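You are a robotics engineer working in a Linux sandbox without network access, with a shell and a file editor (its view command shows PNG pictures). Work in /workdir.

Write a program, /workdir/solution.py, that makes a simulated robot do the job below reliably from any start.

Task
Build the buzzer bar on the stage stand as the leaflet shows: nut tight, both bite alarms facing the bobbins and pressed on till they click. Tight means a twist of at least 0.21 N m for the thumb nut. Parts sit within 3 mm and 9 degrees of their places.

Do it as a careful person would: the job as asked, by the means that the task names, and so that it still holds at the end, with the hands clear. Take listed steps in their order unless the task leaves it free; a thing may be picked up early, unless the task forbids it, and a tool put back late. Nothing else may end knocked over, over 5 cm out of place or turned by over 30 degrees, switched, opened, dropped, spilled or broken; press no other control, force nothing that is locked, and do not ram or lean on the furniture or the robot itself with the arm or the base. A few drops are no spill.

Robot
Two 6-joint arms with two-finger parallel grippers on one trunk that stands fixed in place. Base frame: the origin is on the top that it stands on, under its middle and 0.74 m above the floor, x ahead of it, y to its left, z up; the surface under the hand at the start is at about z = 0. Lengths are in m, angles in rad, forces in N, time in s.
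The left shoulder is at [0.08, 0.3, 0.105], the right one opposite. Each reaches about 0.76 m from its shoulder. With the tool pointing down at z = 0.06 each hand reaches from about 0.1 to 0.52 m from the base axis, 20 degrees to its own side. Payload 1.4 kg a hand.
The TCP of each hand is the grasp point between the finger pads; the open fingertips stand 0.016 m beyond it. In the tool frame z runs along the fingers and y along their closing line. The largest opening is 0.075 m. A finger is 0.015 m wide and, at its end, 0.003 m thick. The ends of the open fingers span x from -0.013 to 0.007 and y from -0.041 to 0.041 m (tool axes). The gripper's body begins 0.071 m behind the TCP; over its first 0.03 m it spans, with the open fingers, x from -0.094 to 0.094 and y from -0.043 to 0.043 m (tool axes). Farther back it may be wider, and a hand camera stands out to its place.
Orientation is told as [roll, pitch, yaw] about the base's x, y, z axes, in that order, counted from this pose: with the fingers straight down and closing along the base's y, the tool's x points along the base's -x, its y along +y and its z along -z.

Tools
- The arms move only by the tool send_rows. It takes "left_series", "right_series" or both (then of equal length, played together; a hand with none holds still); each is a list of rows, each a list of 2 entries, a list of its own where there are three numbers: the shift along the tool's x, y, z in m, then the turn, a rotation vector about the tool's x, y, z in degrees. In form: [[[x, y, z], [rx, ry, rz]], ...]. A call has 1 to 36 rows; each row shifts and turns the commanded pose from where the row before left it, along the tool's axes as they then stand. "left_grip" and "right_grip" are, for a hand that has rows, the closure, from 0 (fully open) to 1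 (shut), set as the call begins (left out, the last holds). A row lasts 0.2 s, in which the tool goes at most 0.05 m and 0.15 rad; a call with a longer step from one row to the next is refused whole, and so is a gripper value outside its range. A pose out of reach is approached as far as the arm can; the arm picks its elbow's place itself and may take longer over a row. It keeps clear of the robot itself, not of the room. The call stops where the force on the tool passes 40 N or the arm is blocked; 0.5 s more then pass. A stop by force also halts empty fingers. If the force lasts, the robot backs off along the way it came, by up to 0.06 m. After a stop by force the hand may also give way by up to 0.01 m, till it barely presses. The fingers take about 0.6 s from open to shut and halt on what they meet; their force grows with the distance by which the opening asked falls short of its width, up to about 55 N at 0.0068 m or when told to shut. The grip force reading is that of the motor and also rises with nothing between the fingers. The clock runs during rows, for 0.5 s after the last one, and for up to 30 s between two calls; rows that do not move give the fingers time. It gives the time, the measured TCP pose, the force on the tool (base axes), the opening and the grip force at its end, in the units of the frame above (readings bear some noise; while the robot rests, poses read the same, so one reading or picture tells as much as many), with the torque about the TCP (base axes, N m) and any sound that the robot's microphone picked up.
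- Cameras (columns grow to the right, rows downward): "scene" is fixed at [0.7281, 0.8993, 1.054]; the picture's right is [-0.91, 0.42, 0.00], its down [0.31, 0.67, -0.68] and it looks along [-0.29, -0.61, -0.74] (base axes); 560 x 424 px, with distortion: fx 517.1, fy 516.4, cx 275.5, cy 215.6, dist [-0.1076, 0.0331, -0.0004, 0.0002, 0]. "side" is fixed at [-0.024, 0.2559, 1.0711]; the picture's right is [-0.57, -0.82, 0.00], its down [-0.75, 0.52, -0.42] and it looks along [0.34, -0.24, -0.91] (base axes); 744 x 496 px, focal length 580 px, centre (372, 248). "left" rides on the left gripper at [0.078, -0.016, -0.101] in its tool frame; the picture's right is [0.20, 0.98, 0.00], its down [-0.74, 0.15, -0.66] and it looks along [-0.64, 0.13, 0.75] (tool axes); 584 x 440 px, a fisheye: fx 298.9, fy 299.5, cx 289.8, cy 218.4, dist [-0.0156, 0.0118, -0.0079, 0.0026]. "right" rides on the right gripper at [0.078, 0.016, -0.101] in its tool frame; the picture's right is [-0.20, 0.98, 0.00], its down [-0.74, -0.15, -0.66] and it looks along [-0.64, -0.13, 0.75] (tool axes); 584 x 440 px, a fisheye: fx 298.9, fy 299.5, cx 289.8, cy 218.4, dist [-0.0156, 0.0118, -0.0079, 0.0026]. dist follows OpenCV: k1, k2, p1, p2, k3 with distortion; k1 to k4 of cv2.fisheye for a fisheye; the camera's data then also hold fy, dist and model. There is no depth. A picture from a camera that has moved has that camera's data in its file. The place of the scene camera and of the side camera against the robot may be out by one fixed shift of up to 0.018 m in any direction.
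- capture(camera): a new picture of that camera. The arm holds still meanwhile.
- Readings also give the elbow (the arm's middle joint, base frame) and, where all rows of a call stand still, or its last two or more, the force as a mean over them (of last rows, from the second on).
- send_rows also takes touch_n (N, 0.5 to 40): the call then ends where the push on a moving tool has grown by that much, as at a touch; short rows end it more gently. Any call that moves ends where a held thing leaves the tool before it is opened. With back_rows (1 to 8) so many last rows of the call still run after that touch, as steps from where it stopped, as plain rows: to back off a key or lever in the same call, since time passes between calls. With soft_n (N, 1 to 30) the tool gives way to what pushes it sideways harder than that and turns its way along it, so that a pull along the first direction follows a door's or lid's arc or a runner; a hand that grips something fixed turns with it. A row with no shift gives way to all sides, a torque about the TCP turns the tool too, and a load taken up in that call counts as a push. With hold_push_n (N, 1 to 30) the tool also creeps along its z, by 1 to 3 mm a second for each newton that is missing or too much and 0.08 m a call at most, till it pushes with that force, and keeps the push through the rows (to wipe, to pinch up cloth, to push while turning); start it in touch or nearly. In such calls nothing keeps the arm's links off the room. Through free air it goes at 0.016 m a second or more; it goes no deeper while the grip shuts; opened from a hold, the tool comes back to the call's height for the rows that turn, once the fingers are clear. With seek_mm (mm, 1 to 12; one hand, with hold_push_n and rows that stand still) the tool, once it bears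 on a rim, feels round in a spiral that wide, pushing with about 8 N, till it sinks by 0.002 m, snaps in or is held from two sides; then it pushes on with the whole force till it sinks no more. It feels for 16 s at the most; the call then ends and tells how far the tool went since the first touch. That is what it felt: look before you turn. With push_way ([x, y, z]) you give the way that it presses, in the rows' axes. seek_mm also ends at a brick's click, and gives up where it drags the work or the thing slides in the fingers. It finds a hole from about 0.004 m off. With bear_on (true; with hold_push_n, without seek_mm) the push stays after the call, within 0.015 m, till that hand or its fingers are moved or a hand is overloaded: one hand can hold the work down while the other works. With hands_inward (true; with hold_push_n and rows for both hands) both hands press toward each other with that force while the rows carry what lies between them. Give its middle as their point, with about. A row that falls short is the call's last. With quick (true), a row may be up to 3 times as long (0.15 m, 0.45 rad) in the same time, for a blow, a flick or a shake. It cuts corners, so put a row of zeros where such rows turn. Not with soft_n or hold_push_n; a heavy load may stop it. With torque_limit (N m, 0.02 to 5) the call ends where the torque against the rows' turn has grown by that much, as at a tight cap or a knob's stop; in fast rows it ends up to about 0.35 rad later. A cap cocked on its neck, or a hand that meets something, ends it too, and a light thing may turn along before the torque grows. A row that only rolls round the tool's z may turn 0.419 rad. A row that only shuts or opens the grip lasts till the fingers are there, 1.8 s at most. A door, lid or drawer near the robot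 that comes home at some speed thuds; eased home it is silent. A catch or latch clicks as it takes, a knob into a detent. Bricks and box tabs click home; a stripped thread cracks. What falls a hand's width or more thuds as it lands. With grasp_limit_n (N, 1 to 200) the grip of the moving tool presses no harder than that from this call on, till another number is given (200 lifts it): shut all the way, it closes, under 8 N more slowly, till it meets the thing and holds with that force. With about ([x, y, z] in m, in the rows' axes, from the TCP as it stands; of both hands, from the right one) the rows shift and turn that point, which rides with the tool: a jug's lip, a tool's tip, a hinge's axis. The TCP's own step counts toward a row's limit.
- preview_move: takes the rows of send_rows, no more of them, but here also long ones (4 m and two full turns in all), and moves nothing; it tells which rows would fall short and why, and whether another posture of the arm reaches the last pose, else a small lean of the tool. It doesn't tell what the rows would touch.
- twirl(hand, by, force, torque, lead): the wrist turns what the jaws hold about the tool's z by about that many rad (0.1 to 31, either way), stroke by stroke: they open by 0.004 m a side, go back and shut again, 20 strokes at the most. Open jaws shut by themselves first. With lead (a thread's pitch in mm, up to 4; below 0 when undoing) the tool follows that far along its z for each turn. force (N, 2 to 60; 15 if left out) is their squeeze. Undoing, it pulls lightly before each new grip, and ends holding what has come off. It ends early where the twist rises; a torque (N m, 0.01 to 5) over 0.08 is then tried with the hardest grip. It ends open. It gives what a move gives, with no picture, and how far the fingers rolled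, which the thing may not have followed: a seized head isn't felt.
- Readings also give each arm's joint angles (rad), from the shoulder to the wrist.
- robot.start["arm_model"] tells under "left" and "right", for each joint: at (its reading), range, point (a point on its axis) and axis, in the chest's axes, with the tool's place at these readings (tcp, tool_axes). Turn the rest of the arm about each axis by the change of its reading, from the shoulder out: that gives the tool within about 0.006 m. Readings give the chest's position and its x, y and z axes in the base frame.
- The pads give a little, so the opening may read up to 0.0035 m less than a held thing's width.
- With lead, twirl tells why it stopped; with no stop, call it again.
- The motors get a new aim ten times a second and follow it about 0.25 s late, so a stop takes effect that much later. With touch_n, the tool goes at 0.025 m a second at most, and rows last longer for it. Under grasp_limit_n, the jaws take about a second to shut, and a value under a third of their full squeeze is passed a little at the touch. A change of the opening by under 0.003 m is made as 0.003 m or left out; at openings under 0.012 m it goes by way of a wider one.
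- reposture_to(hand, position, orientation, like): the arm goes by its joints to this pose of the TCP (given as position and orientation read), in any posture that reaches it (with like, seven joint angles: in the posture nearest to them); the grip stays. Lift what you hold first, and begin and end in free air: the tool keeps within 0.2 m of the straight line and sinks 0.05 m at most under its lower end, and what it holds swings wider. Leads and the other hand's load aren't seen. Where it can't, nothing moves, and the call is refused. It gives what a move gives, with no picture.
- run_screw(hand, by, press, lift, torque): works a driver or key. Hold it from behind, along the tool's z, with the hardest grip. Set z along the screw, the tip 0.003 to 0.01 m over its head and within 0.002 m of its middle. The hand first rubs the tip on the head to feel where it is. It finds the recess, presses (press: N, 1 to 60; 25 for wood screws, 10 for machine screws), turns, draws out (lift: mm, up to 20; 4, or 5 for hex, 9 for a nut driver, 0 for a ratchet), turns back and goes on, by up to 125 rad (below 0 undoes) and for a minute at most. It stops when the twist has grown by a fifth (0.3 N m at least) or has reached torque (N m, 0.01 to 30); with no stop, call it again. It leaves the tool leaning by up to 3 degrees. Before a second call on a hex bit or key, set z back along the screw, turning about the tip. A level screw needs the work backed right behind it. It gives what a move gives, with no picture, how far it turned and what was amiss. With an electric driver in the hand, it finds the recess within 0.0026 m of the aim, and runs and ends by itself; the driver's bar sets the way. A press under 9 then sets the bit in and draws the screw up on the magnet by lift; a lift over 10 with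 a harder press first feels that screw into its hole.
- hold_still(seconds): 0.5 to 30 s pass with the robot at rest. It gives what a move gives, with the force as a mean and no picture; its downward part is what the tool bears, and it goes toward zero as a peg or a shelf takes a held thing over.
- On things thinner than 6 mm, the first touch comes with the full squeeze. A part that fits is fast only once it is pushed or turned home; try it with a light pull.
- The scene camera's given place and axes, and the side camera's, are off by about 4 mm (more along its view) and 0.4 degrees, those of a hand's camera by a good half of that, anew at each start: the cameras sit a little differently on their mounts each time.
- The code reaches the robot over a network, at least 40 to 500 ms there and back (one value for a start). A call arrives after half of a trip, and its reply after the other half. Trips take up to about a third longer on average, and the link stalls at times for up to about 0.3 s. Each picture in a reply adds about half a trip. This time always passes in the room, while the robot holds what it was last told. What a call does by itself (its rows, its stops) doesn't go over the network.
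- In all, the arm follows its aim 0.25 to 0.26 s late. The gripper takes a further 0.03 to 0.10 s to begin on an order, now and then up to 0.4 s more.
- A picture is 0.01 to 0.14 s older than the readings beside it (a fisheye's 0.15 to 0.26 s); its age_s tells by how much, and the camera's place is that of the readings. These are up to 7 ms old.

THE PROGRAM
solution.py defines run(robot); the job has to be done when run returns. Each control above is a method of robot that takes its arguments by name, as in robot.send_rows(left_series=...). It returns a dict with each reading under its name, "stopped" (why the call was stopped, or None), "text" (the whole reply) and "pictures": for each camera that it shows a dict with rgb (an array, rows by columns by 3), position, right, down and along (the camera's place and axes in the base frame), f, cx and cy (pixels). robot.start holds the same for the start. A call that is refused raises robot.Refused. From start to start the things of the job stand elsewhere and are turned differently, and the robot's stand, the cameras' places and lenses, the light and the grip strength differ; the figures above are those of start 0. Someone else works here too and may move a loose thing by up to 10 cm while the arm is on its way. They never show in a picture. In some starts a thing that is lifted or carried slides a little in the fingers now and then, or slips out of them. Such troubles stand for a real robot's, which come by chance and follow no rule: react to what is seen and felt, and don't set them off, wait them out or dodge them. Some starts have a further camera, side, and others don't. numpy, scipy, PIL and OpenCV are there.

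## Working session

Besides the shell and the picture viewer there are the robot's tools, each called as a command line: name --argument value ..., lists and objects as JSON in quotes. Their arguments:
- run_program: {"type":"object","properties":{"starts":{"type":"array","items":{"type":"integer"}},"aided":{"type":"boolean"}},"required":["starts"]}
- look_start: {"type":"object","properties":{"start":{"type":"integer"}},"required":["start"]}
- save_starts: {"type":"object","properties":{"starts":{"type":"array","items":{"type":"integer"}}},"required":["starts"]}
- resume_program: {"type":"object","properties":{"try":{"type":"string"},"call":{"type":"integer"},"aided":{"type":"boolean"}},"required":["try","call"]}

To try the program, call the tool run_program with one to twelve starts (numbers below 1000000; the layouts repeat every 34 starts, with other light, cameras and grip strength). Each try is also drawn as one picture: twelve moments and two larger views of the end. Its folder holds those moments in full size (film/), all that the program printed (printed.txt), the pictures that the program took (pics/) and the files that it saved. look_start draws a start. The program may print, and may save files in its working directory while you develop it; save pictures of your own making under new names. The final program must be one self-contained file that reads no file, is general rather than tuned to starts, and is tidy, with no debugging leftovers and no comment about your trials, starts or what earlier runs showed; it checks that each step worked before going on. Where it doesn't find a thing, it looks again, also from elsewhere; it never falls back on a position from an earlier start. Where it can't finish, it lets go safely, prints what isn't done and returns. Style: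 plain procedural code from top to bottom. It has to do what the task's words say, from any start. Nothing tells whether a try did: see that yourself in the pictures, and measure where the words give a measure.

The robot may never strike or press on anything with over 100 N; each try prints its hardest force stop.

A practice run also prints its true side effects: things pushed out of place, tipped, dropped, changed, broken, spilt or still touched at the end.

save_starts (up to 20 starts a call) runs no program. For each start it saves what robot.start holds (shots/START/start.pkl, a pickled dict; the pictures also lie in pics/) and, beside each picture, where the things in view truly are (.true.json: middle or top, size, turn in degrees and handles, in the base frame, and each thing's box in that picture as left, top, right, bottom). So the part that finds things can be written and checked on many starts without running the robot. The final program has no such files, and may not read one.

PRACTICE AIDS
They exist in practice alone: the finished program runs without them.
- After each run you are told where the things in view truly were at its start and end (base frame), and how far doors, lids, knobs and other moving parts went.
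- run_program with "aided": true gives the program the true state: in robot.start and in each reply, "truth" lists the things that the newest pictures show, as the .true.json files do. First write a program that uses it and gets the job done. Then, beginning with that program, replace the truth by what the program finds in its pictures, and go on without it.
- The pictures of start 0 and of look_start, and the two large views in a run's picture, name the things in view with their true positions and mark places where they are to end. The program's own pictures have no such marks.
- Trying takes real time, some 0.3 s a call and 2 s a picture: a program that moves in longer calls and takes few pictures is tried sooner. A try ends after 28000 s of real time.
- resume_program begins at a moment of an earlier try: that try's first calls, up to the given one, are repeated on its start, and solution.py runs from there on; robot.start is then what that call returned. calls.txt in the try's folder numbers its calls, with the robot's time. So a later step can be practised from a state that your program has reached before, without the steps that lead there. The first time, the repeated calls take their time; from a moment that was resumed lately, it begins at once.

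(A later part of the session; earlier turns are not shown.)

```bash
cd /workdir; cat src/a_geom.py src/b_solids.py src/c_models.py
```

```text
import functools
import itertools
import math

import cv2
import numpy as np
from scipy.ndimage import distance_transform_edt
from scipy.spatial.transform import Rotation

MM = 0.001
DEG = math.pi / 180
HANDS = ("left", "right")
UP = np.array([0.0, 0.0, 1.0])


# ---------------------------------------------------------------- geometry

def shift(x=0.0, y=0.0, z=0.0):
    pose = np.eye(4)
    pose[:3, 3] = x, y, z
    return pose


def turn(axis, angle):
    """Turn about x, y or z (axis 0, 1, 2); an array of angles gives an array of poses."""
    angle = np.asarray(angle, float)
    pose = np.zeros(angle.shape + (4, 4))
    i, j = (axis + 1) % 3, (axis + 2) % 3
    pose[..., axis, axis] = pose[..., 3, 3] = 1
    pose[..., i, i] = pose[..., j, j] = np.cos(angle)
    pose[..., j, i] = np.sin(angle)
    pose[..., i, j] = -np.sin(angle)
    return pose


def rot_x(angle):
    return turn(0, angle)


def rot_y(angle):
    return turn(1, angle)


def rot_z(angle):
    return turn(2, angle)


def inv(pose):
    out = np.zeros_like(pose)
    out[..., :3, :3] = np.swapaxes(pose[..., :3, :3], -1, -2)
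    out[..., :3, 3] = -np.einsum("...ij,...j->...i", out[..., :3, :3], pose[..., :3, 3])
    out[..., 3, 3] = 1
    return out


def carry(pose, points):
    """Points (n, 3) given in a frame, told in the frame that the pose (or poses) is told in."""
    return np.asarray(points) @ np.swapaxes(pose[..., :3, :3], -1, -2) + pose[..., None, :3, 3]


def from_step(step):
    """The pose of a shift (first three numbers) and a rotation vector (last three)."""
    pose = shift(*step[:3])
    pose[:3, :3] = cv2.Rodrigues(np.array(step[3:6], float))[0]
    return pose


def to_step(pose):
    return np.r_[pose[:3, 3], Rotation.from_matrix(pose[:3, :3]).as_rotvec()]


def blend(a, b, share):
    return a @ from_step(to_step(inv(a) @ b) * share)


def wrap(angle, period=2 * math.pi):
    return (angle + period / 2) % period - period / 2


def unit(v):
    return v / (np.linalg.norm(v, axis=-1, keepdims=True) + 1e-12)


def yaw_of(pose):
    return math.atan2(pose[1, 0] - pose[0, 1], pose[0, 0] + pose[1, 1])


def tilt_of(pose):
    return math.acos(np.clip(pose[2, 2], -1, 1))


def level(x, y, z, yaw):
    return shift(x, y, z) @ rot_z(yaw)


# ---------------------------------------------------------------- the arms

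DOWN = np.diag([-1.0, 1.0, -1.0, 1.0])
SIDE = {"left": 1, "right": -1}
SHOULDER_OUT, UPPER_ARM, FOREARM, WRIST, TCP = 0.02, 0.264, (-0.06, 0.245), 0.074, (0.044, 0.0, 0.1663)
JOINT_LOW = np.array([-2.2, -0.75, 0.45, -1.535, -1.45, -2.059])
JOINT_HIGH = np.array([2.2, 2.05, 3.05, 1.535, 1.45, 2.059])


def arm_base(hand):
    return np.array([0.06, 0.3 * SIDE[hand], 0.105])


def joint_frames(hand, q):
    """The frames of the six joints and of the tool, for joint angles of shape (..., 6)."""
    q = np.asarray(q, float)
    offsets = [arm_base(hand), (SHOULDER_OUT, 0, 0), (0, 0, UPPER_ARM), (FOREARM[0], 0, FOREARM[1]),
               (0, 0, WRIST), (0, 0, 0)]
    frames, pose = [], np.eye(4)
    for i, axis in enumerate((2, 1, 1, 1, 0, 2)):
        pose = pose @ shift(*offsets[i]) @ turn(axis, q[..., i])
        frames.append(pose)
    return frames + [pose @ shift(*TCP)]


def tool_at(hand, q):
    return joint_frames(hand, q)[6]


def joints_for(hand, pose):
    """Joint angles for tool poses (..., 4, 4), and how far they stay from their limits."""
    axes = pose[..., :3, :3]
    wrist = pose[..., :3, 3] - axes @ np.array(TCP) - arm_base(hand)
    swing = np.arctan2(wrist[..., 1], wrist[..., 0])
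    axes = rot_z(-swing)[..., :3, :3] @ axes
    pitch = np.arctan2(axes[..., 0, 2], axes[..., 2, 2])
    out = np.hypot(wrist[..., 0], wrist[..., 1]) - SHOULDER_OUT - WRIST * np.sin(pitch)
    up = wrist[..., 2] - WRIST * np.cos(pitch)
    fore = math.hypot(*FOREARM)
    bend = np.arccos(np.clip((out ** 2 + up ** 2 - UPPER_ARM ** 2 - fore ** 2) / (2 * UPPER_ARM * fore), -1, 1))
    shoulder = np.arctan2(out, up) - np.arctan2(fore * np.sin(bend), UPPER_ARM + fore * np.cos(bend))
    elbow = bend - math.atan2(*FOREARM)
    q = np.stack([swing, shoulder, elbow, wrap(pitch - shoulder - elbow), -np.arcsin(np.clip(axes[..., 1, 2], -1, 1)),
                  np.arctan2(axes[..., 1, 0], axes[..., 1, 1])], -1)
    return q, np.minimum(q - JOINT_LOW, JOINT_HIGH - q).min(-1)


def read_pose(reply, hand):
    pose = shift(*reply[hand + "_position"])
    pose[:3, :3] = Rotation.from_euler("xyz", reply[hand + "_orientation"]).as_matrix()
    return pose @ DOWN


def camera_mount(hand):
    s = SIDE[hand]
    u, _, v = np.linalg.svd(np.array([[0.2 * s, -0.74, -0.644], [0.98, 0.153 * s, 0.132 * s], [0, -0.657, 0.754]]))
    pose = shift(0.078, -0.016 * s, -0.101)
    pose[:3, :3] = u @ v
    return pose


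# ---------------------------------------------------------------- solids

PAINTS = ("table", "black", "grey", "steel", "red", "blue", "brass", "lime", "wood", "paper", "hand")
PAINT = {name: number for number, name in enumerate(PAINTS)}
STEEL, RED, BLUE = PAINT["steel"], PAINT["red"], PAINT["blue"]


def rect(x0, x1, y0, y1, z, corner=0.0):
    """A ring of points (mm) round a rectangle, with rounded corners if asked."""
    ring = []
    for k, (x, y) in enumerate(((x1 - corner, y1 - corner), (x0 + corner, y1 - corner),
                                (x0 + corner, y0 + corner), (x1 - corner, y0 + corner))):
        for a in (np.array([0, 0.5, 1]) + k) * math.pi / 2 if corner else [0]:
            ring.append((x + corner * math.cos(a), y + corner * math.sin(a), z))
    return np.array(ring)


def square(x, y, z, width):
    return rect(x - width / 2, x + width / 2, y - width / 2, y + width / 2, z)


def circle(x, y, z, width, count=16):
    a = np.arange(count) * 2 * math.pi / count
    radius = width / (1 + math.cos(math.pi / count))
    return np.c_[x + radius * np.cos(a), y + radius * np.sin(a), np.full(count, z)]


def face_plane(corners, middle):
    spokes = corners - corners.mean(0)
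    normal = unit(np.cross(spokes, np.roll(spokes, -1, 0)).sum(0))
    normal *= np.sign(normal @ (corners.mean(0) - middle))
    return np.r_[normal, (corners @ normal).max()]


def faces_of(rings):
    """The planes of the two ends, and row by row those of the sides, of a solid lofted through rings."""
    middle, count = rings.mean((0, 1)), rings.shape[1]
    sides = [[face_plane(np.array([a[i], a[(i + 1) % count], b[(i + 1) % count], b[i]]), middle) for i in range(count)]
             for a, b in zip(rings, rings[1:])]
    return [face_plane(rings[0], middle), face_plane(rings[-1], middle)], sides


def solid(paint, *rings, hole=None, pose=np.eye(4), edges=True):
    """A convex solid lofted through rings (mm), with a six-sided hull. A hole is a ring drawn on both end faces."""
    rings = np.array(rings, float)
    low, high = rings.min((0, 1)), rings.max((0, 1))
    hull = rings if rings.shape[:2] == (2, 4) else [rect(low[0], high[0], low[1], high[1], z) for z in (low[2], high[2])]
    rings, hull = carry(pose, rings * MM), carry(pose, np.array(hull) * MM)
    levels, count = rings.shape[:2]
    ends, sides = faces_of(rings)
    lines = []
    for k, i in itertools.product(range(levels), range(count)):
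        below, above = ends[0] if k == 0 else sides[k - 1][i], ends[1] if k == levels - 1 else sides[k][i]
        lines.append((rings[k, i], rings[k, (i + 1) % count], below[:3], above[:3], 0))
        if k < levels - 1:
            lines.append((rings[k, i], rings[k + 1, i], sides[k][i - 1][:3], sides[k][i][:3], int(count > 6)))
    if hole is not None:
        for end, ring in zip(ends, rings[[0, -1]]):
            rim = np.c_[hole[:, :2] * MM, np.full(len(hole), ring[0, 2])]
            lines += [(a, b, end[:3], end[:3], 2) for a, b in zip(rim, np.roll(rim, -1, 0))]
    hull_ends, hull_sides = faces_of(hull)
    middle = hull.mean((0, 1))
    return dict(paint=PAINT[paint], points=rings.reshape(-1, 3), planes=np.vstack([ends] + sides),
                lines=lines if edges else [], middle=middle, radius=np.linalg.norm(hull - middle, axis=2).max(),
                corners=hull.reshape(8, 3), walls=np.vstack([hull_ends] + hull_sides))


def block(paint, x0, x1, y0, y1, z0, z1, **more):
    return solid(paint, rect(x0, x1, y0, y1, z0), rect(x0, x1, y0, y1, z1), **more)


def rod(paint, x, y, z0, z1, width, **more):
    return solid(paint, circle(x, y, z0, width), circle(x, y, z1, width), **more)


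def model(solids, spacing=1.5 * MM):
    """Gathers solids into arrays, with sample points along all their edges."""
    shape = {key: np.array([s[key] for s in solids]) for key in ("paint", "middle", "radius", "corners", "walls")}
    points = np.vstack([s["points"] for s in solids])
    centre = (points.min(0) + points.max(0)) / 2
    shape.update(planes=[s["planes"] for s in solids], points=points, centre=centre,
                 size=np.linalg.norm(points - centre, axis=1).max())
    lines = [line + (number,) for number, s in enumerate(solids) for line in s["lines"]]
    if lines:
        a, b, first, second, kind, owner = (np.array(column) for column in zip(*lines))
        length = np.linalg.norm(b - a, axis=1)
        counts = np.maximum(1, np.round(length / spacing)).astype(int)
        line = np.repeat(np.arange(len(lines)), counts)
        share = np.concatenate([(np.arange(n) + 0.5) / n for n in counts])
        shape.update(at=a[line] + (b - a)[line] * share[:, None], way=unit(b - a)[line], first=first[line],
                     second=second[line], kind=kind[line], owner=owner[line], length=(length / counts)[line])
    return shape


def cast(things, eye, rays):
    """For unit rays from an eye: distance to the first solid, its paint, and which of the (model, pose) pairs it is."""
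    depth, paint, which = np.full(len(rays), np.inf), np.zeros(len(rays), int), np.full(len(rays), -1)
    for number, (shape, pose) in enumerate(things):
        origin, ways = (eye - pose[:3, 3]) @ pose[:3, :3], rays @ pose[:3, :3]
        toward = shape["middle"] - origin
        along = ways @ toward.T
        near = ((toward ** 2).sum(1) - np.maximum(along, 0) ** 2) < shape["radius"] ** 2
        for k in np.flatnonzero(near.any(0)):
            some = np.flatnonzero(near[:, k])
            planes = shape["planes"][k]
            slope = ways[some] @ planes[:, :3].T
            reach = (planes[:, 3] - planes[:, :3] @ origin) / np.where(slope == 0, 1e-12, slope)
            enter, leave = np.where(slope < 0, reach, 0).max(1), np.where(slope >= 0, reach, np.inf).min(1)
            hit = (enter > 0) & (enter < leave) & (enter < depth[some])
            depth[some[hit]], paint[some[hit]], which[some[hit]] = enter[hit], shape["paint"][k], number
    return depth, paint, which


# ---------------------------------------------------------------- cameras

def camera_pose(picture):
    u, _, v = np.linalg.svd(np.c_[picture["right"], picture["down"], picture["along"]])
    pose = shift(*picture["position"])
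    pose[:3, :3] = u @ v
    return pose


def project(picture, points):
    """Pixels of points that are told in the camera's own frame."""
    x, y, z = points[..., 0], points[..., 1], points[..., 2]
    k = picture.get("dist", np.zeros(5))
    if picture.get("model") == "fisheye":
        off = np.hypot(x, y) + 1e-12
        angle = np.minimum(np.arctan2(off, z), 1.5)
        scale = angle * (1 + sum(k[i] * angle ** (2 * i + 2) for i in range(4))) / off
        a, b = x * scale, y * scale
    else:
        a, b = np.clip(x / np.maximum(z, 1e-6), -1.2, 1.2), np.clip(y / np.maximum(z, 1e-6), -1.2, 1.2)
        r2 = a * a + b * b
        scale = 1 + r2 * (k[0] + r2 * (k[1] + r2 * k[4]))
        a, b = (a * scale + 2 * k[2] * a * b + k[3] * (r2 + 2 * a * a),
                b * scale + k[2] * (r2 + 2 * b * b) + 2 * k[3] * a * b)
    return np.stack([picture["f"] * a + picture["cx"], picture.get("fy", picture["f"]) * b + picture["cy"]], -1)


def rays_of(picture, pixels):
    """Unit rays, in the camera's own frame, through pixels."""
    focal = np.array([picture["f"], picture.get("fy", picture["f"])])
    flat = (pixels - [picture["cx"], picture["cy"]]) / focal
    for _ in range(4):
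        if picture.get("model") == "fisheye":
            angle = np.linalg.norm(flat, axis=-1, keepdims=True) + 1e-9
            rays = np.concatenate([flat * np.sin(angle) / angle, np.cos(angle)], -1)
        else:
            rays = unit(np.concatenate([flat, np.ones_like(flat[..., :1])], -1))
        flat = flat + (pixels - project(picture, rays)) / focal
    return rays


def sample(image, pixels):
    """Values of an image at pixels of any shape (..., 2)."""
    flat = pixels.reshape(-1, 2).astype(np.float32)
    grid = np.vstack([flat, np.zeros((-len(flat) % 512, 2), np.float32)]).reshape(-1, 512, 2)
    values = cv2.remap(image, grid, None, cv2.INTER_LINEAR, borderMode=cv2.BORDER_REPLICATE)
    return values.reshape((-1,) + image.shape[2:])[:len(flat)].reshape(pixels.shape[:-1] + image.shape[2:])


# ---------------------------------------------------------------- the things of the job
# Measures in mm. Seen from the front of the finished set, x runs to the right, y to the back and z up.

def stand_solids():
    washers = [rod("steel", 44 * i, 31.5 * j, 7.5, 8.4, 17.7) for i in (-1, 1) for j in (-1, 1)]
    return [block("black", -54.3, 54.3, -41.7, 41.7, 0, 7.5), *washers,
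            solid("steel", circle(0, 0, 7.5, 34), circle(0, 0, 13.4, 34), circle(0, 0, 17.5, 22)),
            rod("steel", 0, 0, 17.5, 55.4, 21.8), rod("steel", 0, 0, 55.4, 61.5, 27),
            solid("steel", square(0, 0, 61.5, 11.9), square(0, 0, 71.4, 11.9), square(0, 0, 74.3, 8)),
            rod("steel", 0, 0, 74.3, 91, 7.7)]


def bar_solids():
    solids = [block("black", -14.3, 14.3, -14.3, 14.3, 0, 12.8, hole=square(0, 0, 0, 12.4))]
    for s in (-1, 1):
        a, b = np.array([13 * s, 1.8]), np.array([85 * s, -36])
        across = unit((b - a)[::-1] * [-1, 1]) * 6.4
        ring = np.array([a - across, b - across, b + across, a + across])
        solids += [solid("black", np.c_[ring, [0] * 4], np.c_[ring, [12.8] * 4]), rod("black", 85 * s, -30, 0, 13, 29),
                   solid("steel", *(square(85 * s, -30, z, width) for z, width in ((13, 9.8), (40.5, 9.8), (43.6, 6))))]
    return solids


def arm_solids():
    return [block("steel", -12.8, 12.8, -12.8, 12.8, 0, 6.9, hole=square(0, 0, 0, 10.8)),
            block("steel", -4.7, 4.7, -50.5, -12, 0, 6.8), rod("steel", 0, -58, 0, 6.8, 18.8),
            rod("steel", 0, -58, 6.8, 27.2, 3.6)]


def ears_solids():
    rods = [part for x in (-18, 18) for part in (rod("grey", x, 24, 6.6, 112, 5.2), rod("lime", x, 24, 112, 119.3, 6.7))]
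    return [block("black", -12.7, 12.7, -12.7, 14.5, 0, 6.8, hole=square(0, 0, 0, 10.9)),
            block("black", -23.5, 23.5, 13.6, 29.7, 0, 6.6), *rods]


def alarm_solids(colour):
    horns = [solid("grey", rect(*sorted((4.1 * s, 21 * s)), -11.4, 11.4, 62.5),
                   rect(*sorted((14.9 * s, 20 * s)), -11.4, 11.4, 85.5)) for s in (-1, 1)]
    body = solid("grey", rect(-18.5, 18.5, -11.5, 11.5, 13.6, 1.5), rect(-20.7, 20.7, -13.7, 13.7, 16.4, 2.9),
                 rect(-20.7, 20.7, -13.7, 13.7, 62.5, 2.9))
    knobs = [rod("steel", x, 45, 13.7, 19.5, 10, pose=rot_x(math.pi / 2), edges=False) for x in (-10, 10)]
    return [block(colour, -10.7, 10.7, -10.7, 10.7, 0, 13.6, hole=square(0, 0, 0, 11)), body, *horns, *knobs]


def bobbin_solids(colour):
    return [rod("steel", 0, 0, 0, 4.5, 19.4), rod(colour, 0, 0, 4.5, 22.6, 19),
            rod("steel", 0, 0, 22.6, 26.6, 19.4, hole=circle(0, 0, 0, 5.6, 10))]


def nut_solids():
    return [rod("brass", 0, 0, 0, 11.5, 29.4, hole=circle(0, 0, 0, 8.5, 10))]


def peg_solids():
    return [block("wood", -34.6, 34.6, -34.6, 34.6, 0, 11), rod("wood", 0, 0, 11, 22.6, 7)]


def leaflet_solids():
    return [block("paper", -210, 210, 0, 3, 0, 305, pose=shift(0, -0.0965, 0.002) @ rot_x(-30 * DEG)),
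            solid("paper", rect(-170, 170, -80, 96, 0), rect(-170, 170, 15, 20, 180), edges=False)]


WALL = model([block("table", -900, 900, 105, 200, 0, 900, edges=False)])


# ---------------------------------------------------------------- the robot's shape

OPEN = 0.075
# Cuts through a finger: z, the span in x, and the thickness. The first set encloses it, the second traces its tip.
FINGER_CUTS = ((16, -7, 6.5, 3.4), (-4, -23, 7, 6.5), (-35, -46, 9, 15), (-48, -66, 9, 20), (-56, -100, 9, 24),
               (-69, -100, 9, 24))
TIP_CUTS = ((16, -5.2, 5.4, 3.3), (3.7, -16.3, 4.7, 5.0), (-30, -38.7, 9.7, 10.3))


def finger_solids(cuts, side, inner=0.0):
    rings = [[(x1, side * inner, z), (x1, side * (inner + thick), z), (x0, side * (inner + thick), z), (x0, side * inner, z)]
             for z, x0, x1, thick in cuts]
    return [solid("hand", a, b) for a, b in zip(rings, rings[1:])]


def palm_solids(hand):
    camera = camera_mount(hand)
    return [block("hand", -92, 7, -45, 45, -95, -62), rod("hand", -44, 0, -150, -95, 62),
            block("hand", -16, 16, -16, 16, -34, -2, pose=camera),
            solid("hand", *([(x, y + j, z + k) for j, k in ((-7, -7), (7, -7), (7, 7), (-7, 7))]
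                            for x, y, z in ((-15, 0, -125), (80, -16 * SIDE[hand], -118))))]


FINGERS = {side: model(finger_solids(FINGER_CUTS, side)) for side in (-1, 1)}
OPEN_TIPS = model(finger_solids(TIP_CUTS, -1, 37.8) + finger_solids(TIP_CUTS, 1, 37.8))
PALMS = {hand: model(palm_solids(hand)) for hand in HANDS}
LINKS = [model([block("hand", *size, edges=False) for size in sizes]) for sizes in (
    [(-35, 55, -45, 45, -50, 35)],
    [(-30, 30, -33, 33, -20, 215), (-34, 34, -45, 45, 215, 298)],
    [(-90, 30, -33, 33, -32, 40), (-88, -32, -30, 30, 40, 190), (-92, -28, -40, 40, 190, 278)],
    [(-90, 30, -33, 33, 20, 106)],
    [(-36, 36, -32, 32, -32, 20)])]
FIXTURES = model([rod("hand", 0, 0, 0, 75, 116, edges=False), rod("hand", 0, 0, 75, 900, 72, edges=False)]
                 + [block("hand", 14, 106, y - 48, y + 48, 0, 66, edges=False) for y in (-300, 300)]
                 + [block("hand", 6, 116, y - 106, y + 106, 0, 6, edges=False) for y in (-300, 300)])


def hand_bodies(hand, tool, opening):
    return [(FINGERS[side], tool @ shift(0, side * opening / 2, 0)) for side in (-1, 1)] + [(PALMS[hand], tool)]


# ---------------------------------------------------------------- the set as the leaflet shows it

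def lying(shape, tilt):
    """The pose in which a shape, tilted like this, rests on the table."""
    return shift(0, 0, -carry(tilt, shape["points"])[:, 2].min()) @ tilt


def kind(solids, clear, tilts=(), steady=1, turns=1, spacing=1.5 * MM, slack=(0.0, 0.0)):
    """A sort of thing: its shape, the share of its edges that shows in a clear sight of it, the ways it can lie
    and how many of them need no prop, how many turns about z leave it the same, and by what shift and turn a fit of it may be out."""
    shape = model(solids, spacing)
    return dict(shape=shape, clear=clear, steady=steady, turns=turns, slack=slack,
                rests=[np.eye(4)] + [lying(shape, tilt) for tilt in tilts])


ALARM_TILTS = [rot_x(angle * DEG) for angle in (81, 97, 68)]
KINDS = {
    "leaflet": kind(leaflet_solids(), 0.88, spacing=8 * MM),
    "stand": kind(stand_solids(), 0.73, turns=2),
    "bar": kind(bar_solids(), 0.7),
    "ears": kind(ears_solids(), 0.84),
    "red alarm": kind(alarm_solids("red"), 0.73, ALARM_TILTS, steady=2),
    "blue alarm": kind(alarm_solids("blue"), 0.73, ALARM_TILTS, steady=2),
    "peg block": kind(peg_solids(), 0.68, turns=4, slack=(4 * MM, 4 * DEG)),
    "nut": kind(nut_solids(), 0.85, turns=24),
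    "red bobbin": kind(bobbin_solids("red"), 0.7, turns=24),
    "blue bobbin": kind(bobbin_solids("blue"), 0.7, turns=24),
    "arm": kind(arm_solids(), 0.57),
}
PAIRS = ("peg block", "ears", "arm")
```

```bash
cd /workdir; cat src/d_edges.py src/e_world.py
```

```text
# ---------------------------------------------------------------- fitting a model to a picture

# Each paint against the table's colour: lightness, blueness and greenness, and how much they vary.
PAINT_TONE = np.array([[1.0, 0.0, 0.0], [0.2, 0.1, 0.0], [0.5, 0.3, 0.0], [1.0, 0.35, 0.0], [0.55, -0.7, -0.4],
                       [0.9, 1.3, -0.1], [0.7, -0.7, 0.25], [1.1, -0.3, 0.6], [1.45, 0.05, 0.05], [1.9, 0.7, 0.0],
                       [0.45, 0.25, 0.0]])
PAINT_SPREAD = np.array([[0.2, 0.05, 0.03], [0.1, 0.1, 0.03], [0.2, 0.15, 0.03], [0.7, 0.25, 0.05], [0.3, 0.3, 0.15],
                         [0.5, 0.5, 0.15], [0.5, 0.3, 0.1], [0.5, 0.4, 0.2], [0.2, 0.1, 0.06], [0.7, 0.4, 0.1],
                         [0.25, 0.15, 0.03]])
CHANNEL_GAIN = np.array([1.0, 1.3, 2.0], np.float32)


def pixel_rays(picture, step):
    rows, columns = picture["rgb"].shape[:2]
    grid = np.stack(np.meshgrid(np.arange(0, columns, step), np.arange(0, rows, step)), -1) + (step - 1) / 2
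    return rays_of(picture, grid)


def make_view(picture, camera, blockers):
    """A picture's colours against the table's, and for each pixel how far the robot lets it see."""
    rows, columns = picture["rgb"].shape[:2]
    rays = pixel_rays(picture, 4)
    ways = rays.reshape(-1, 3) @ camera[:3, :3].T
    free = np.minimum(cast(blockers, camera[:3, 3], ways)[0], 9).reshape(rays.shape[:2]).astype(np.float32)
    if picture.get("model") == "fisheye":
        free[rays[..., 2] < math.cos(1.0)] = 0
    small = cv2.resize(picture["rgb"], free.shape[::-1], interpolation=cv2.INTER_AREA).reshape(-1, 3).astype(np.float32)
    ground = camera[:2, 3] + ways[:, :2] * (camera[2, 3] / np.maximum(-ways[:, 2], 1e-3))[:, None]
    red, green, blue = small.T
    woody = (free.ravel() > 8) & (red > 1.1 * green) & (green > 1.08 * blue) & (blue > 0.33 * red) & (red > 30)
    near = woody & (np.linalg.norm(ground - [0.33, 0.08], axis=1) < 0.45)
    chosen = small[near] if near.sum() > 300 else small[woody] if woody.sum() > 50 else np.array([[130.0, 95.0, 65.0]])
    bright = chosen.sum(1)
    table = np.median(chosen / bright[:, None], axis=0) * np.median(bright)
    mix = np.array([[1, 1, 1], [-3, 0, 3], [-1.5, 3, -1.5]]) / 3 / table
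    tone = cv2.transform(picture["rgb"].astype(np.float32), mix.astype(np.float32))
    free = cv2.resize(cv2.erode(free, np.ones((3, 3))), None, fx=4, fy=4, interpolation=cv2.INTER_NEAREST)
    free = np.ascontiguousarray(free[:rows, :columns])
    free[:3] = free[-3:] = free[:, :3] = free[:, -3:] = 0
    return dict(picture=picture, tone=tone, free=free, blurred={})


def blurred(view, scale):
    scale = 0.7 * 1.5 ** round(math.log(max(scale, 0.7) / 0.7, 1.5))
    if scale not in view["blurred"]:
        view["blurred"][scale] = cv2.GaussianBlur(view["tone"], (0, 0), scale)
    return view["blurred"][scale]


def outline(view, shape, pose, others, most):
    """The edge samples that a model at this pose (in the camera's frame) should show, and what they should look like."""
    picture, axes = view["picture"], pose[:3, :3]
    at = carry(pose, shape["at"])
    first, second = (((shape[key] @ axes.T) * at).sum(1) < 0 for key in ("first", "second"))
    keep = np.flatnonzero(np.where(shape["kind"] == 1, first != second, first | second))
    pixel = project(picture, at[keep])
    along = (project(picture, at[keep] + 1e-4 * shape["way"][keep] @ axes.T) - pixel) / 1e-4
    length = np.linalg.norm(along, axis=1) * shape["length"][keep]
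    stride = max(length.sum() / (2.5 * most), 2.0)
    some = np.flatnonzero(np.diff(np.floor(np.cumsum(length) / stride), prepend=0) > 0)
    keep, pixel, across = keep[some], pixel[some], unit(along[some])[:, ::-1] * [1, -1]
    span = np.maximum(length[some], stride)
    distance = np.linalg.norm(at[keep], axis=1)
    rays = rays_of(picture, np.vstack([pixel, pixel - 1.5 * across, pixel + 1.5 * across]))
    depth, paint, which = (a.reshape(3, -1) for a in cast([(shape, pose)] + others, np.zeros(3), rays))
    hidden = (depth[0] < distance - 2 * MM) | ((depth[1:] < distance - 6 * MM) & (which[1:] > 0)).any(0)
    same, own = paint[1] == paint[2], shape["paint"][shape["owner"][keep]]
    thin = (which[1:] != 0).all(0)
    step = np.abs(np.minimum(depth[1], 9) - np.minimum(depth[2], 9)) > 3 * MM
    weight = np.where(same, np.where(own == PAINT["steel"], np.where(step, 0.5, 0.35), 0.15), 1.0)
    weight[same & np.isin(own, [PAINT["black"], PAINT["hand"]])] = 0
    dull = np.isin(paint[1:], [PAINT["black"], PAINT["grey"], PAINT["hand"]]).all(0)
    weight[dull & ~same] = 0.3
    weight[shape["kind"][keep] == 2] = 0.4
    shown = ~hidden & ~thin & (weight > 0)
    contrast = PAINT_TONE[paint[2]] - PAINT_TONE[paint[1]]
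    sure = np.abs(contrast) > np.hypot(PAINT_SPREAD[paint[1]], PAINT_SPREAD[paint[2]])
    sign = np.where(sure, np.sign(contrast), 0)
    loose = np.where(sure, 0, np.where(sure[:, 1:].any(1, keepdims=True), [0.45, 0.3, 0.3], [0.8, 0.6, 0.3]))
    fields = dict(index=keep, at=shape["at"][keep], across=across, weight=weight, span=span,
                  sign=(sign * CHANNEL_GAIN).astype(np.float32), loose=(loose * CHANNEL_GAIN).astype(np.float32))
    return {key: value[shown] for key, value in fields.items()}


def edge_strength(before, after, sign, loose):
    change = after - before
    wanted = np.maximum(change * sign, 0) + np.abs(change) * loose
    return np.sqrt((wanted * wanted).sum(-1)) / (0.35 + 0.5 * np.abs(before[..., 0] + after[..., 0]))


def moved(pose, steps):
    """Poses after small steps (n, 6): a shift, and a turn about the pose's origin, both in the outer frame's axes."""
    poses = np.tile(pose, (len(steps), 1, 1))
    poses[:, :3, :3] = Rotation.from_rotvec(steps[:, 3:]).as_matrix() @ pose[:3, :3]
    poses[:, :3, 3] += steps[:, :3]
    return poses


def pixel_slopes(picture, pose, points):
    """Pixels of a model's points and their derivatives (n, 2, 6) by a small step of the pose."""
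    at = carry(pose, points)
    pixel = project(picture, at)
    by_shift = np.stack([(project(picture, at + 1e-5 * e) - pixel) / 1e-5 for e in np.eye(3)], -1)
    return pixel, np.concatenate([by_shift, np.cross((at - pose[:3, 3])[:, None], by_shift)], -1)


def root_of(cov):
    values, vectors = np.linalg.eigh(cov)
    return vectors * np.sqrt(np.maximum(values, 1e-14))


def rate_poses(view, marks, poses, scale):
    """How well the picture's edges agree with the marks at each pose, from 0 to 1."""
    at = carry(poses, marks["at"]).astype(np.float32)
    pixel = project(view["picture"], at)
    image, reach = blurred(view, 0.6 * scale), marks["across"] * max(scale, 1.3)
    strength = edge_strength(sample(image, pixel - reach), sample(image, pixel + reach), marks["sign"], marks["loose"])
    seen = sample(view["free"], pixel) > np.linalg.norm(at, axis=-1)
    return np.where(seen, strength ** 2 / (strength ** 2 + 0.22 ** 2), 0.35) @ marks["weight"] / marks["weight"].sum()


def search_steps(view, marks, pose, root, rng):
    """The few best steps, in units of the prior's root, found from coarse to fine."""
    slopes = pixel_slopes(view["picture"], pose, marks["at"])[1] @ root
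    values, vectors = np.linalg.eigh(np.einsum("nij,nik->jk", slopes, slopes) / len(slopes))
    spread = np.sqrt(np.maximum(values, 1e-9))
    if spread.max() < 1.5:
        return [np.zeros(6)]
    size = np.ptp(project(view["picture"], carry(pose, marks["at"])), axis=0).max()
    scale = float(np.clip(spread.max() / 2.5, 1.5, np.clip(size / 14, 2, 7)))
    count = int(np.clip(8 * np.prod(np.maximum(1, 2 * spread / scale)), 150, 3000))
    tries = np.vstack([np.zeros(6), rng.normal(size=(count, 6)) * 1.3]) * np.where(spread > 0.4 * scale, 1, 0.2)
    while True:
        marks_won = rate_poses(view, marks, moved(pose, tries @ (root @ vectors).T), scale) - 0.004 * (tries ** 2).sum(1)
        best = []
        for k in np.argsort(-marks_won)[:200]:
            if len(best) < (6 if scale > 3 else 3) and all(np.linalg.norm((tries[k] - b) * spread) > 1.7 * scale for b in best):
                best.append(tries[k])
        if scale < 1.6:
            return [vectors @ b for b in best]
        reach = 1 / np.sqrt(1 + (spread / (0.7 * scale)) ** 2)
        tries = np.vstack([best] + [b + rng.normal(size=(70, 6)) * reach for b in best])
        scale = max(1.5, scale / 1.5)


def find_edges(view, marks, pose, reach):
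    """For each mark: the places (pixels along its normal) and strengths of the edges near it, and its slopes."""
    pixel, slopes = pixel_slopes(view["picture"], pose, marks["at"])
    across = marks["across"]
    places = np.arange(-reach - 1, reach + 1.25, 0.5)
    line = pixel[:, None] + places[:, None] * across[:, None]
    sideways = across[:, None, ::-1] * [1.3, -1.3]
    profile = sum(sample(blurred(view, 0.7), line + k * sideways) for k in (-1, 0, 1)) / 3
    before, after, sign, loose = profile[:, :-4], profile[:, 4:], marks["sign"][:, None], marks["loose"][:, None]
    strength = edge_strength(before, after, sign, loose)
    steep = strength * (0.35 + 0.5 * np.abs(before[..., 0] + after[..., 0]))
    a, b, c = steep[:, :-2], steep[:, 1:-1], steep[:, 2:]
    peak = (b > a) & (b >= c)
    places = places[3:-3] + np.where(peak, 0.25 * (a - c) / np.minimum(a - 2 * b + c, -1e-9), 0)
    distance = np.linalg.norm(carry(pose, marks["at"]), axis=1)
    seen = sample(view["free"], pixel) > distance
    return places, np.where(peak, strength[:, 1:-1], 0), np.einsum("ni,nij->nj", across, slopes), seen


def match_edges(places, strengths, expected, width):
    """Where each mark's edge most likely lies, and how surely."""
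    power = strengths ** 2 / (strengths ** 2 + 0.25 ** 2) * np.maximum(strengths - 0.04, 0)
    odds = power * np.exp(-0.5 * ((places - expected[:, None]) / width) ** 2)
    total = odds.sum(1) + 1e-12
    return (odds * places).sum(1) / total, total / (total + 0.012)


def polish(view, shape, pose, others, root, step):
    """Refines a step on the edges; tells the share of the edges found and what they say about the step."""
    for reach, widths in ((6, (2.5, 1.8, 1.3, 1.0)), (4, (1.2, 0.9, 0.8, 0.8))):
        now = moved(pose, (root @ step)[None])[0]
        marks = outline(view, shape, now, others, 350)
        if len(marks["at"]) < 8:
            return None
        places, strengths, slopes, seen = find_edges(view, marks, now, reach)
        slopes, start = slopes @ root, step
        worth = marks["weight"] * seen * np.minimum(marks["span"], 10)
        for width in widths:
            found, sure = match_edges(places, strengths, slopes @ (step - start), width)
            weights = worth * sure / 10 / 0.6 ** 2
            facts = slopes.T @ (slopes * weights[:, None])
            pull = slopes.T @ (weights * (found + slopes @ start))
            step = np.linalg.solve(facts + np.eye(6), pull)
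    if worth.sum() < 12:
        return None
    share = worth @ sure / worth.sum()
    whole = marks["weight"] @ np.minimum(marks["span"], 10)
    return dict(step=step, facts=facts, pull=pull, share=share, length=worth.sum(), seen=worth.sum() / whole,
                merit=(share - 0.5) * math.sqrt(worth.sum() / whole) - 0.004 * step @ step,
                pose=moved(pose, (root @ step)[None])[0])


def fit_model(view, shape, pose, others, root, rng):
    """The best fit of a model near a pose in the camera's frame; the root tells how far it may be off."""
    marks = outline(view, shape, pose, others, 90)
    if len(marks["at"]) < 8:
        return None
    fits = [polish(view, shape, pose, others, root, step) for step in search_steps(view, marks, pose, root, rng)]
    return max((fit for fit in fits if fit), key=lambda fit: fit["merit"], default=None)


# ---------------------------------------------------------------- telling paints apart

# Each paint's log lightness, blueness and greenness against the table near it, and how much they vary.
PAINT_HUE = np.array([[-0.05, 0.0, 0.0], [-1.9, 0.1, -0.02], [-1.0, 0.2, -0.02], [-0.25, 0.26, -0.04], [-0.9, -1.1, -0.5],
                      [-0.8, 1.1, -0.28], [-0.85, -0.87, 0.23], [0.0, -0.25, 0.45], [0.3, 0.02, 0.02], [0.6, 0.41, -0.07]])
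PAINT_RANGE = np.array([[0.16, 0.05, 0.018], [0.65, 0.25, 0.06], [0.6, 0.22, 0.045], [0.55, 0.17, 0.035], [0.7, 0.45, 0.18],
                        [0.7, 0.4, 0.11], [0.45, 0.25, 0.08], [0.45, 0.22, 0.12], [0.13, 0.06, 0.018], [0.4, 0.09, 0.025]])


def evidence(view):
    """For each paint, how strongly each pixel speaks for it (up to 1) or against it (down to -1)."""
    if "evidence" not in view:
        tone = blurred(view, 0.7)
        light = np.maximum(tone[..., 0], 0.02)
        hue = [np.log(light), tone[..., 1] / (light + 0.1), tone[..., 2] / (light + 0.1)]
        woody = np.float32((np.abs(hue[1]) < 0.1) & (np.abs(hue[0] + 0.3) < 0.9))
        small = [cv2.resize(a, None, fx=0.125, fy=0.125, interpolation=cv2.INTER_AREA) for a in (hue[0] * woody, woody)]
        ground = cv2.GaussianBlur(small[0], (0, 0), 6) / (cv2.GaussianBlur(small[1], (0, 0), 6) + 0.02)
        hue[0] = hue[0] - cv2.resize(ground, light.shape[::-1])
        odds = np.array([-sum(2.5 * np.log1p(((a - m) / (2 * s)) ** 2) + math.log(s) for a, m, s in zip(hue, mean.tolist(), spread.tolist()))
                         for mean, spread in zip(PAINT_HUE, PAINT_RANGE)])
        odds[0] = np.maximum(odds[0], odds[PAINT["wood"]] - 2)
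        odds[STEEL] = np.maximum(odds[STEEL], odds[PAINT["paper"]] - 1)
        rival = np.maximum(odds[0], odds.max(0) - 3)
        view["evidence"] = np.clip((odds - rival) / 2, -1, 1)
        view["evidence"][0] = np.clip((odds[0] - odds[1:].max(0)) / 2, -1, 1)
    return view["evidence"]


def agreement(view, shape, pose, others):
    """How well the colours agree, from -1 to 1, where a model at this pose (in the camera's frame) would show:
    over all of it, and on the paints that tell it from its like."""
    corners = project(view["picture"], carry(pose, shape["points"]))
    low, high = np.maximum(corners.min(0), 0), np.minimum(corners.max(0), np.array(view["free"].shape[::-1]) - 1)
    pixels = np.stack(np.meshgrid(*np.linspace(low, high, 48).T), -1).reshape(-1, 2)
    depth, paint, which = cast([(shape, pose)] + others, np.zeros(3), rays_of(view["picture"], pixels))
    shown = (which == 0) & (sample(view["free"], pixels) > depth)
    if shown.sum() < 12:
        return 0.0, 0.0
    columns, rows = np.round(pixels[shown]).astype(int).T
    marks, paint = evidence(view)[:, rows, columns], paint[shown]
    weights = np.bincount(paint)[paint] ** -0.5
    side = 1.0 * (paint == RED) - (paint == BLUE)
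    colour = side @ (np.maximum(marks[RED], 0) - np.maximum(marks[BLUE], 0)) / (np.abs(side).sum() + 10)
    return weights @ marks[paint, np.arange(len(paint))] / weights.sum(), colour


# ---------------------------------------------------------------- what is known: one Kalman filter for arms and things
# An arm's errors: joint offsets, its base, its tool, its camera, a wobble that changes as it moves, and sag.

OFFSET, BASE, TOOL, LENS, WOBBLE, SAG = (slice(k, k + 6) for k in range(0, 36, 6))
WOBBLE_SPREAD = np.r_[[0.6 * MM] * 3, [0.15 * DEG] * 3]
ARM_SPREAD = np.r_[np.array([0.7, 1.0, 1.0, 4.0, 3.0, 2.0]) * DEG, np.array([14, 14, 9]) * MM, [0.6 * DEG] * 3,
                   [1.5 * MM] * 3, [0.4 * DEG] * 3, [2.5 * MM] * 3, [0.5 * DEG] * 3, WOBBLE_SPREAD,
                   np.array([0.001, 0.3, 0.3, 0.5, 0.5, 0.001]) * DEG]


def new_world(robot):
    names = [name for name in KINDS for _ in range(2 if name in PAIRS else 1)] + ["nut"]
    size = len(ARM_SPREAD)
    things = [dict(KINDS[name], name=name, pose=None, holder=None, seat=None, sure=False, sights=0, last=0,
                   at=slice(2 * size + 6 * k, 2 * size + 6 * k + 6)) for k, name in enumerate(names)]
    arms = {}
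    for k, hand in enumerate(HANDS):
        read = read_pose(robot.start, hand)
        arms[hand] = dict(hand=hand, error=np.zeros(size), at=slice(k * size, (k + 1) * size), aim=read, read=read,
                          q=joints_for(hand, read)[0], opening=robot.start[hand + "_grip_width"], load=None,
                          offset=np.zeros(6), checks=0, mount=inv(read) @ camera_pose(robot.start["pictures"][hand]))
    return dict(robot=robot, rng=np.random.default_rng(1), arms=arms, things=things[:-1], probe=things[-1], reply=robot.start,
                looks=0, cov=np.diag(np.r_[ARM_SPREAD, ARM_SPREAD, np.zeros(6 * len(things))] ** 2))


def named(world, name):
    return [thing for thing in world["things"] if thing["name"] == name]


def true_joints(q, error):
    lean = np.cumsum(q[..., 1:4], -1)
    loads = np.stack([0 * q[..., 0], np.sin(lean[..., 0]), np.sin(lean[..., 1]), np.sin(lean[..., 2]),
                      np.sin(q[..., 4]), 0 * q[..., 0]], -1)
    return q + error[OFFSET] + error[SAG] * loads


def true_ends(hand, error):
    """What the errors put before and after the arm's own kinematics."""
    base = shift(*arm_base(hand))
    return base @ from_step(error[BASE]) @ inv(base), from_step(error[TOOL] + error[WOBBLE])


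def frames_of(arm, q, error=None):
    """Where the links and the tool truly are when the joints read q."""
    error = arm["error"] if error is None else error
    before, after = true_ends(arm["hand"], error)
    frames = [before @ frame for frame in joint_frames(arm["hand"], true_joints(q, error))]
    return frames[:6] + [frames[6] @ after]


def tool_of(arm, error=None):
    return frames_of(arm, arm["q"], error)[6]


def lens_of(arm, error=None):
    return arm["mount"] @ from_step((arm["error"] if error is None else error)[LENS])


def camera_of(arm, error=None):
    return tool_of(arm, error) @ lens_of(arm, error)


def joints_to(arm, tools):
    """The joint readings that truly put the tool at these poses, and how far they stay from their limits."""
    before, after = true_ends(arm["hand"], arm["error"])
    q = wanted = joints_for(arm["hand"], inv(before) @ tools @ inv(after))[0]
    for _ in range(2):
        q = q + wanted - true_joints(q, arm["error"])
    return q, np.minimum(q - JOINT_LOW, JOINT_HIGH - q).min(-1)


def pose_of(world, thing):
    return tool_of(world["arms"][thing["holder"]]) @ thing["pose"] if thing["holder"] else thing["pose"]


def adjoint(pose):
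    """Turns a small step told in a pose's own frame into the same motion told in the outer frame."""
    axes = pose[:3, :3]
    return np.block([[axes, np.cross(pose[:3, 3], axes.T).T], [np.zeros((3, 3)), axes]])


def arm_twist(world, arm, frame_of):
    """How a frame on an arm moves (6 rows) with each of the filter's numbers."""
    twist, back = np.zeros((6, len(world["cov"]))), inv(frame_of(arm))
    change = np.array([frame_of(arm, arm["error"] + 1e-6 * e) @ back for e in np.eye(len(ARM_SPREAD))]) / 1e-6
    twist[:, arm["at"]] = np.c_[change[:, :3, 3], change[:, 2, 1], change[:, 0, 2], change[:, 1, 0]].T
    return twist


def twist_of(world, thing):
    twist = np.zeros((6, len(world["cov"])))
    if thing["holder"]:
        twist = arm_twist(world, world["arms"][thing["holder"]], tool_of)
    twist[:, thing["at"]] = adjoint(pose_of(world, thing))
    return twist


def put(world, thing, pose, spread, axes, follows=None, holder=None):
    """Sets a thing's pose, in the room or in a hand. It shares the doubt of what it follows, and has a spread
    of its own along and about the axes of a given frame."""
    cov, at = world["cov"], thing["at"]
    rows = np.zeros((6, len(cov))) if follows is None else adjoint(inv(pose)) @ follows
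    shared = rows @ cov
    cov[at], cov[:, at] = shared, shared.T
    cov[at, at] = shared @ rows.T
    thing.update(pose=pose, holder=holder, sure=True)
    loosen(world, thing, spread, axes)


def loosen(world, thing, spread, axes):
    root = adjoint(inv(thing["pose"]) @ axes) * spread
    root[5] *= thing["turns"] < 8
    world["cov"][thing["at"], thing["at"]] += root @ root.T


def doubt_of(world, thing):
    """How far, roughly, a thing's place may be off."""
    return math.sqrt(np.trace(world["cov"][thing["at"], thing["at"]][:3, :3]))


def learn(world, rows, facts, pull):
    """The filter's update, from what was learnt about some combinations (rows) of its numbers."""
    cov = world["cov"]
    shared = cov @ rows.T
    gain = shared @ np.linalg.inv(np.eye(len(rows)) + facts @ rows @ shared)
    change = gain @ pull
    cov -= gain @ facts @ shared.T
    cov[:] = (cov + cov.T) / 2
    for arm in world["arms"].values():
        arm["error"] = arm["error"] + change[arm["at"]]
    for thing in world["things"] + [world["probe"]]:
        if thing["pose"] is not None:
            thing["pose"] = thing["pose"] @ from_step(change[thing["at"]])


def note_pose(world, arm, read):
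    """Takes in a new reading of the tool's pose. The farther the arm went, the less is left of its old wobble."""
    q = joints_for(arm["hand"], read)[0]
    travel = np.abs(q - arm["q"]).max()
    keep = math.exp(-travel / 0.4 - min(travel / 0.03, 0.15))
    at = np.arange(len(world["cov"]))[arm["at"]][WOBBLE]
    world["cov"][at] *= keep
    world["cov"][:, at] *= keep
    world["cov"][at, at] += (1 - keep ** 2) * WOBBLE_SPREAD ** 2
    arm["error"][WOBBLE] *= keep
    arm.update(read=read, q=q)


def arm_bodies(arm, q=None, opening=None):
    frames = frames_of(arm, arm["q"] if q is None else q)
    return list(zip(LINKS, frames)) + hand_bodies(arm["hand"], frames[6], arm["opening"] if opening is None else opening)
```

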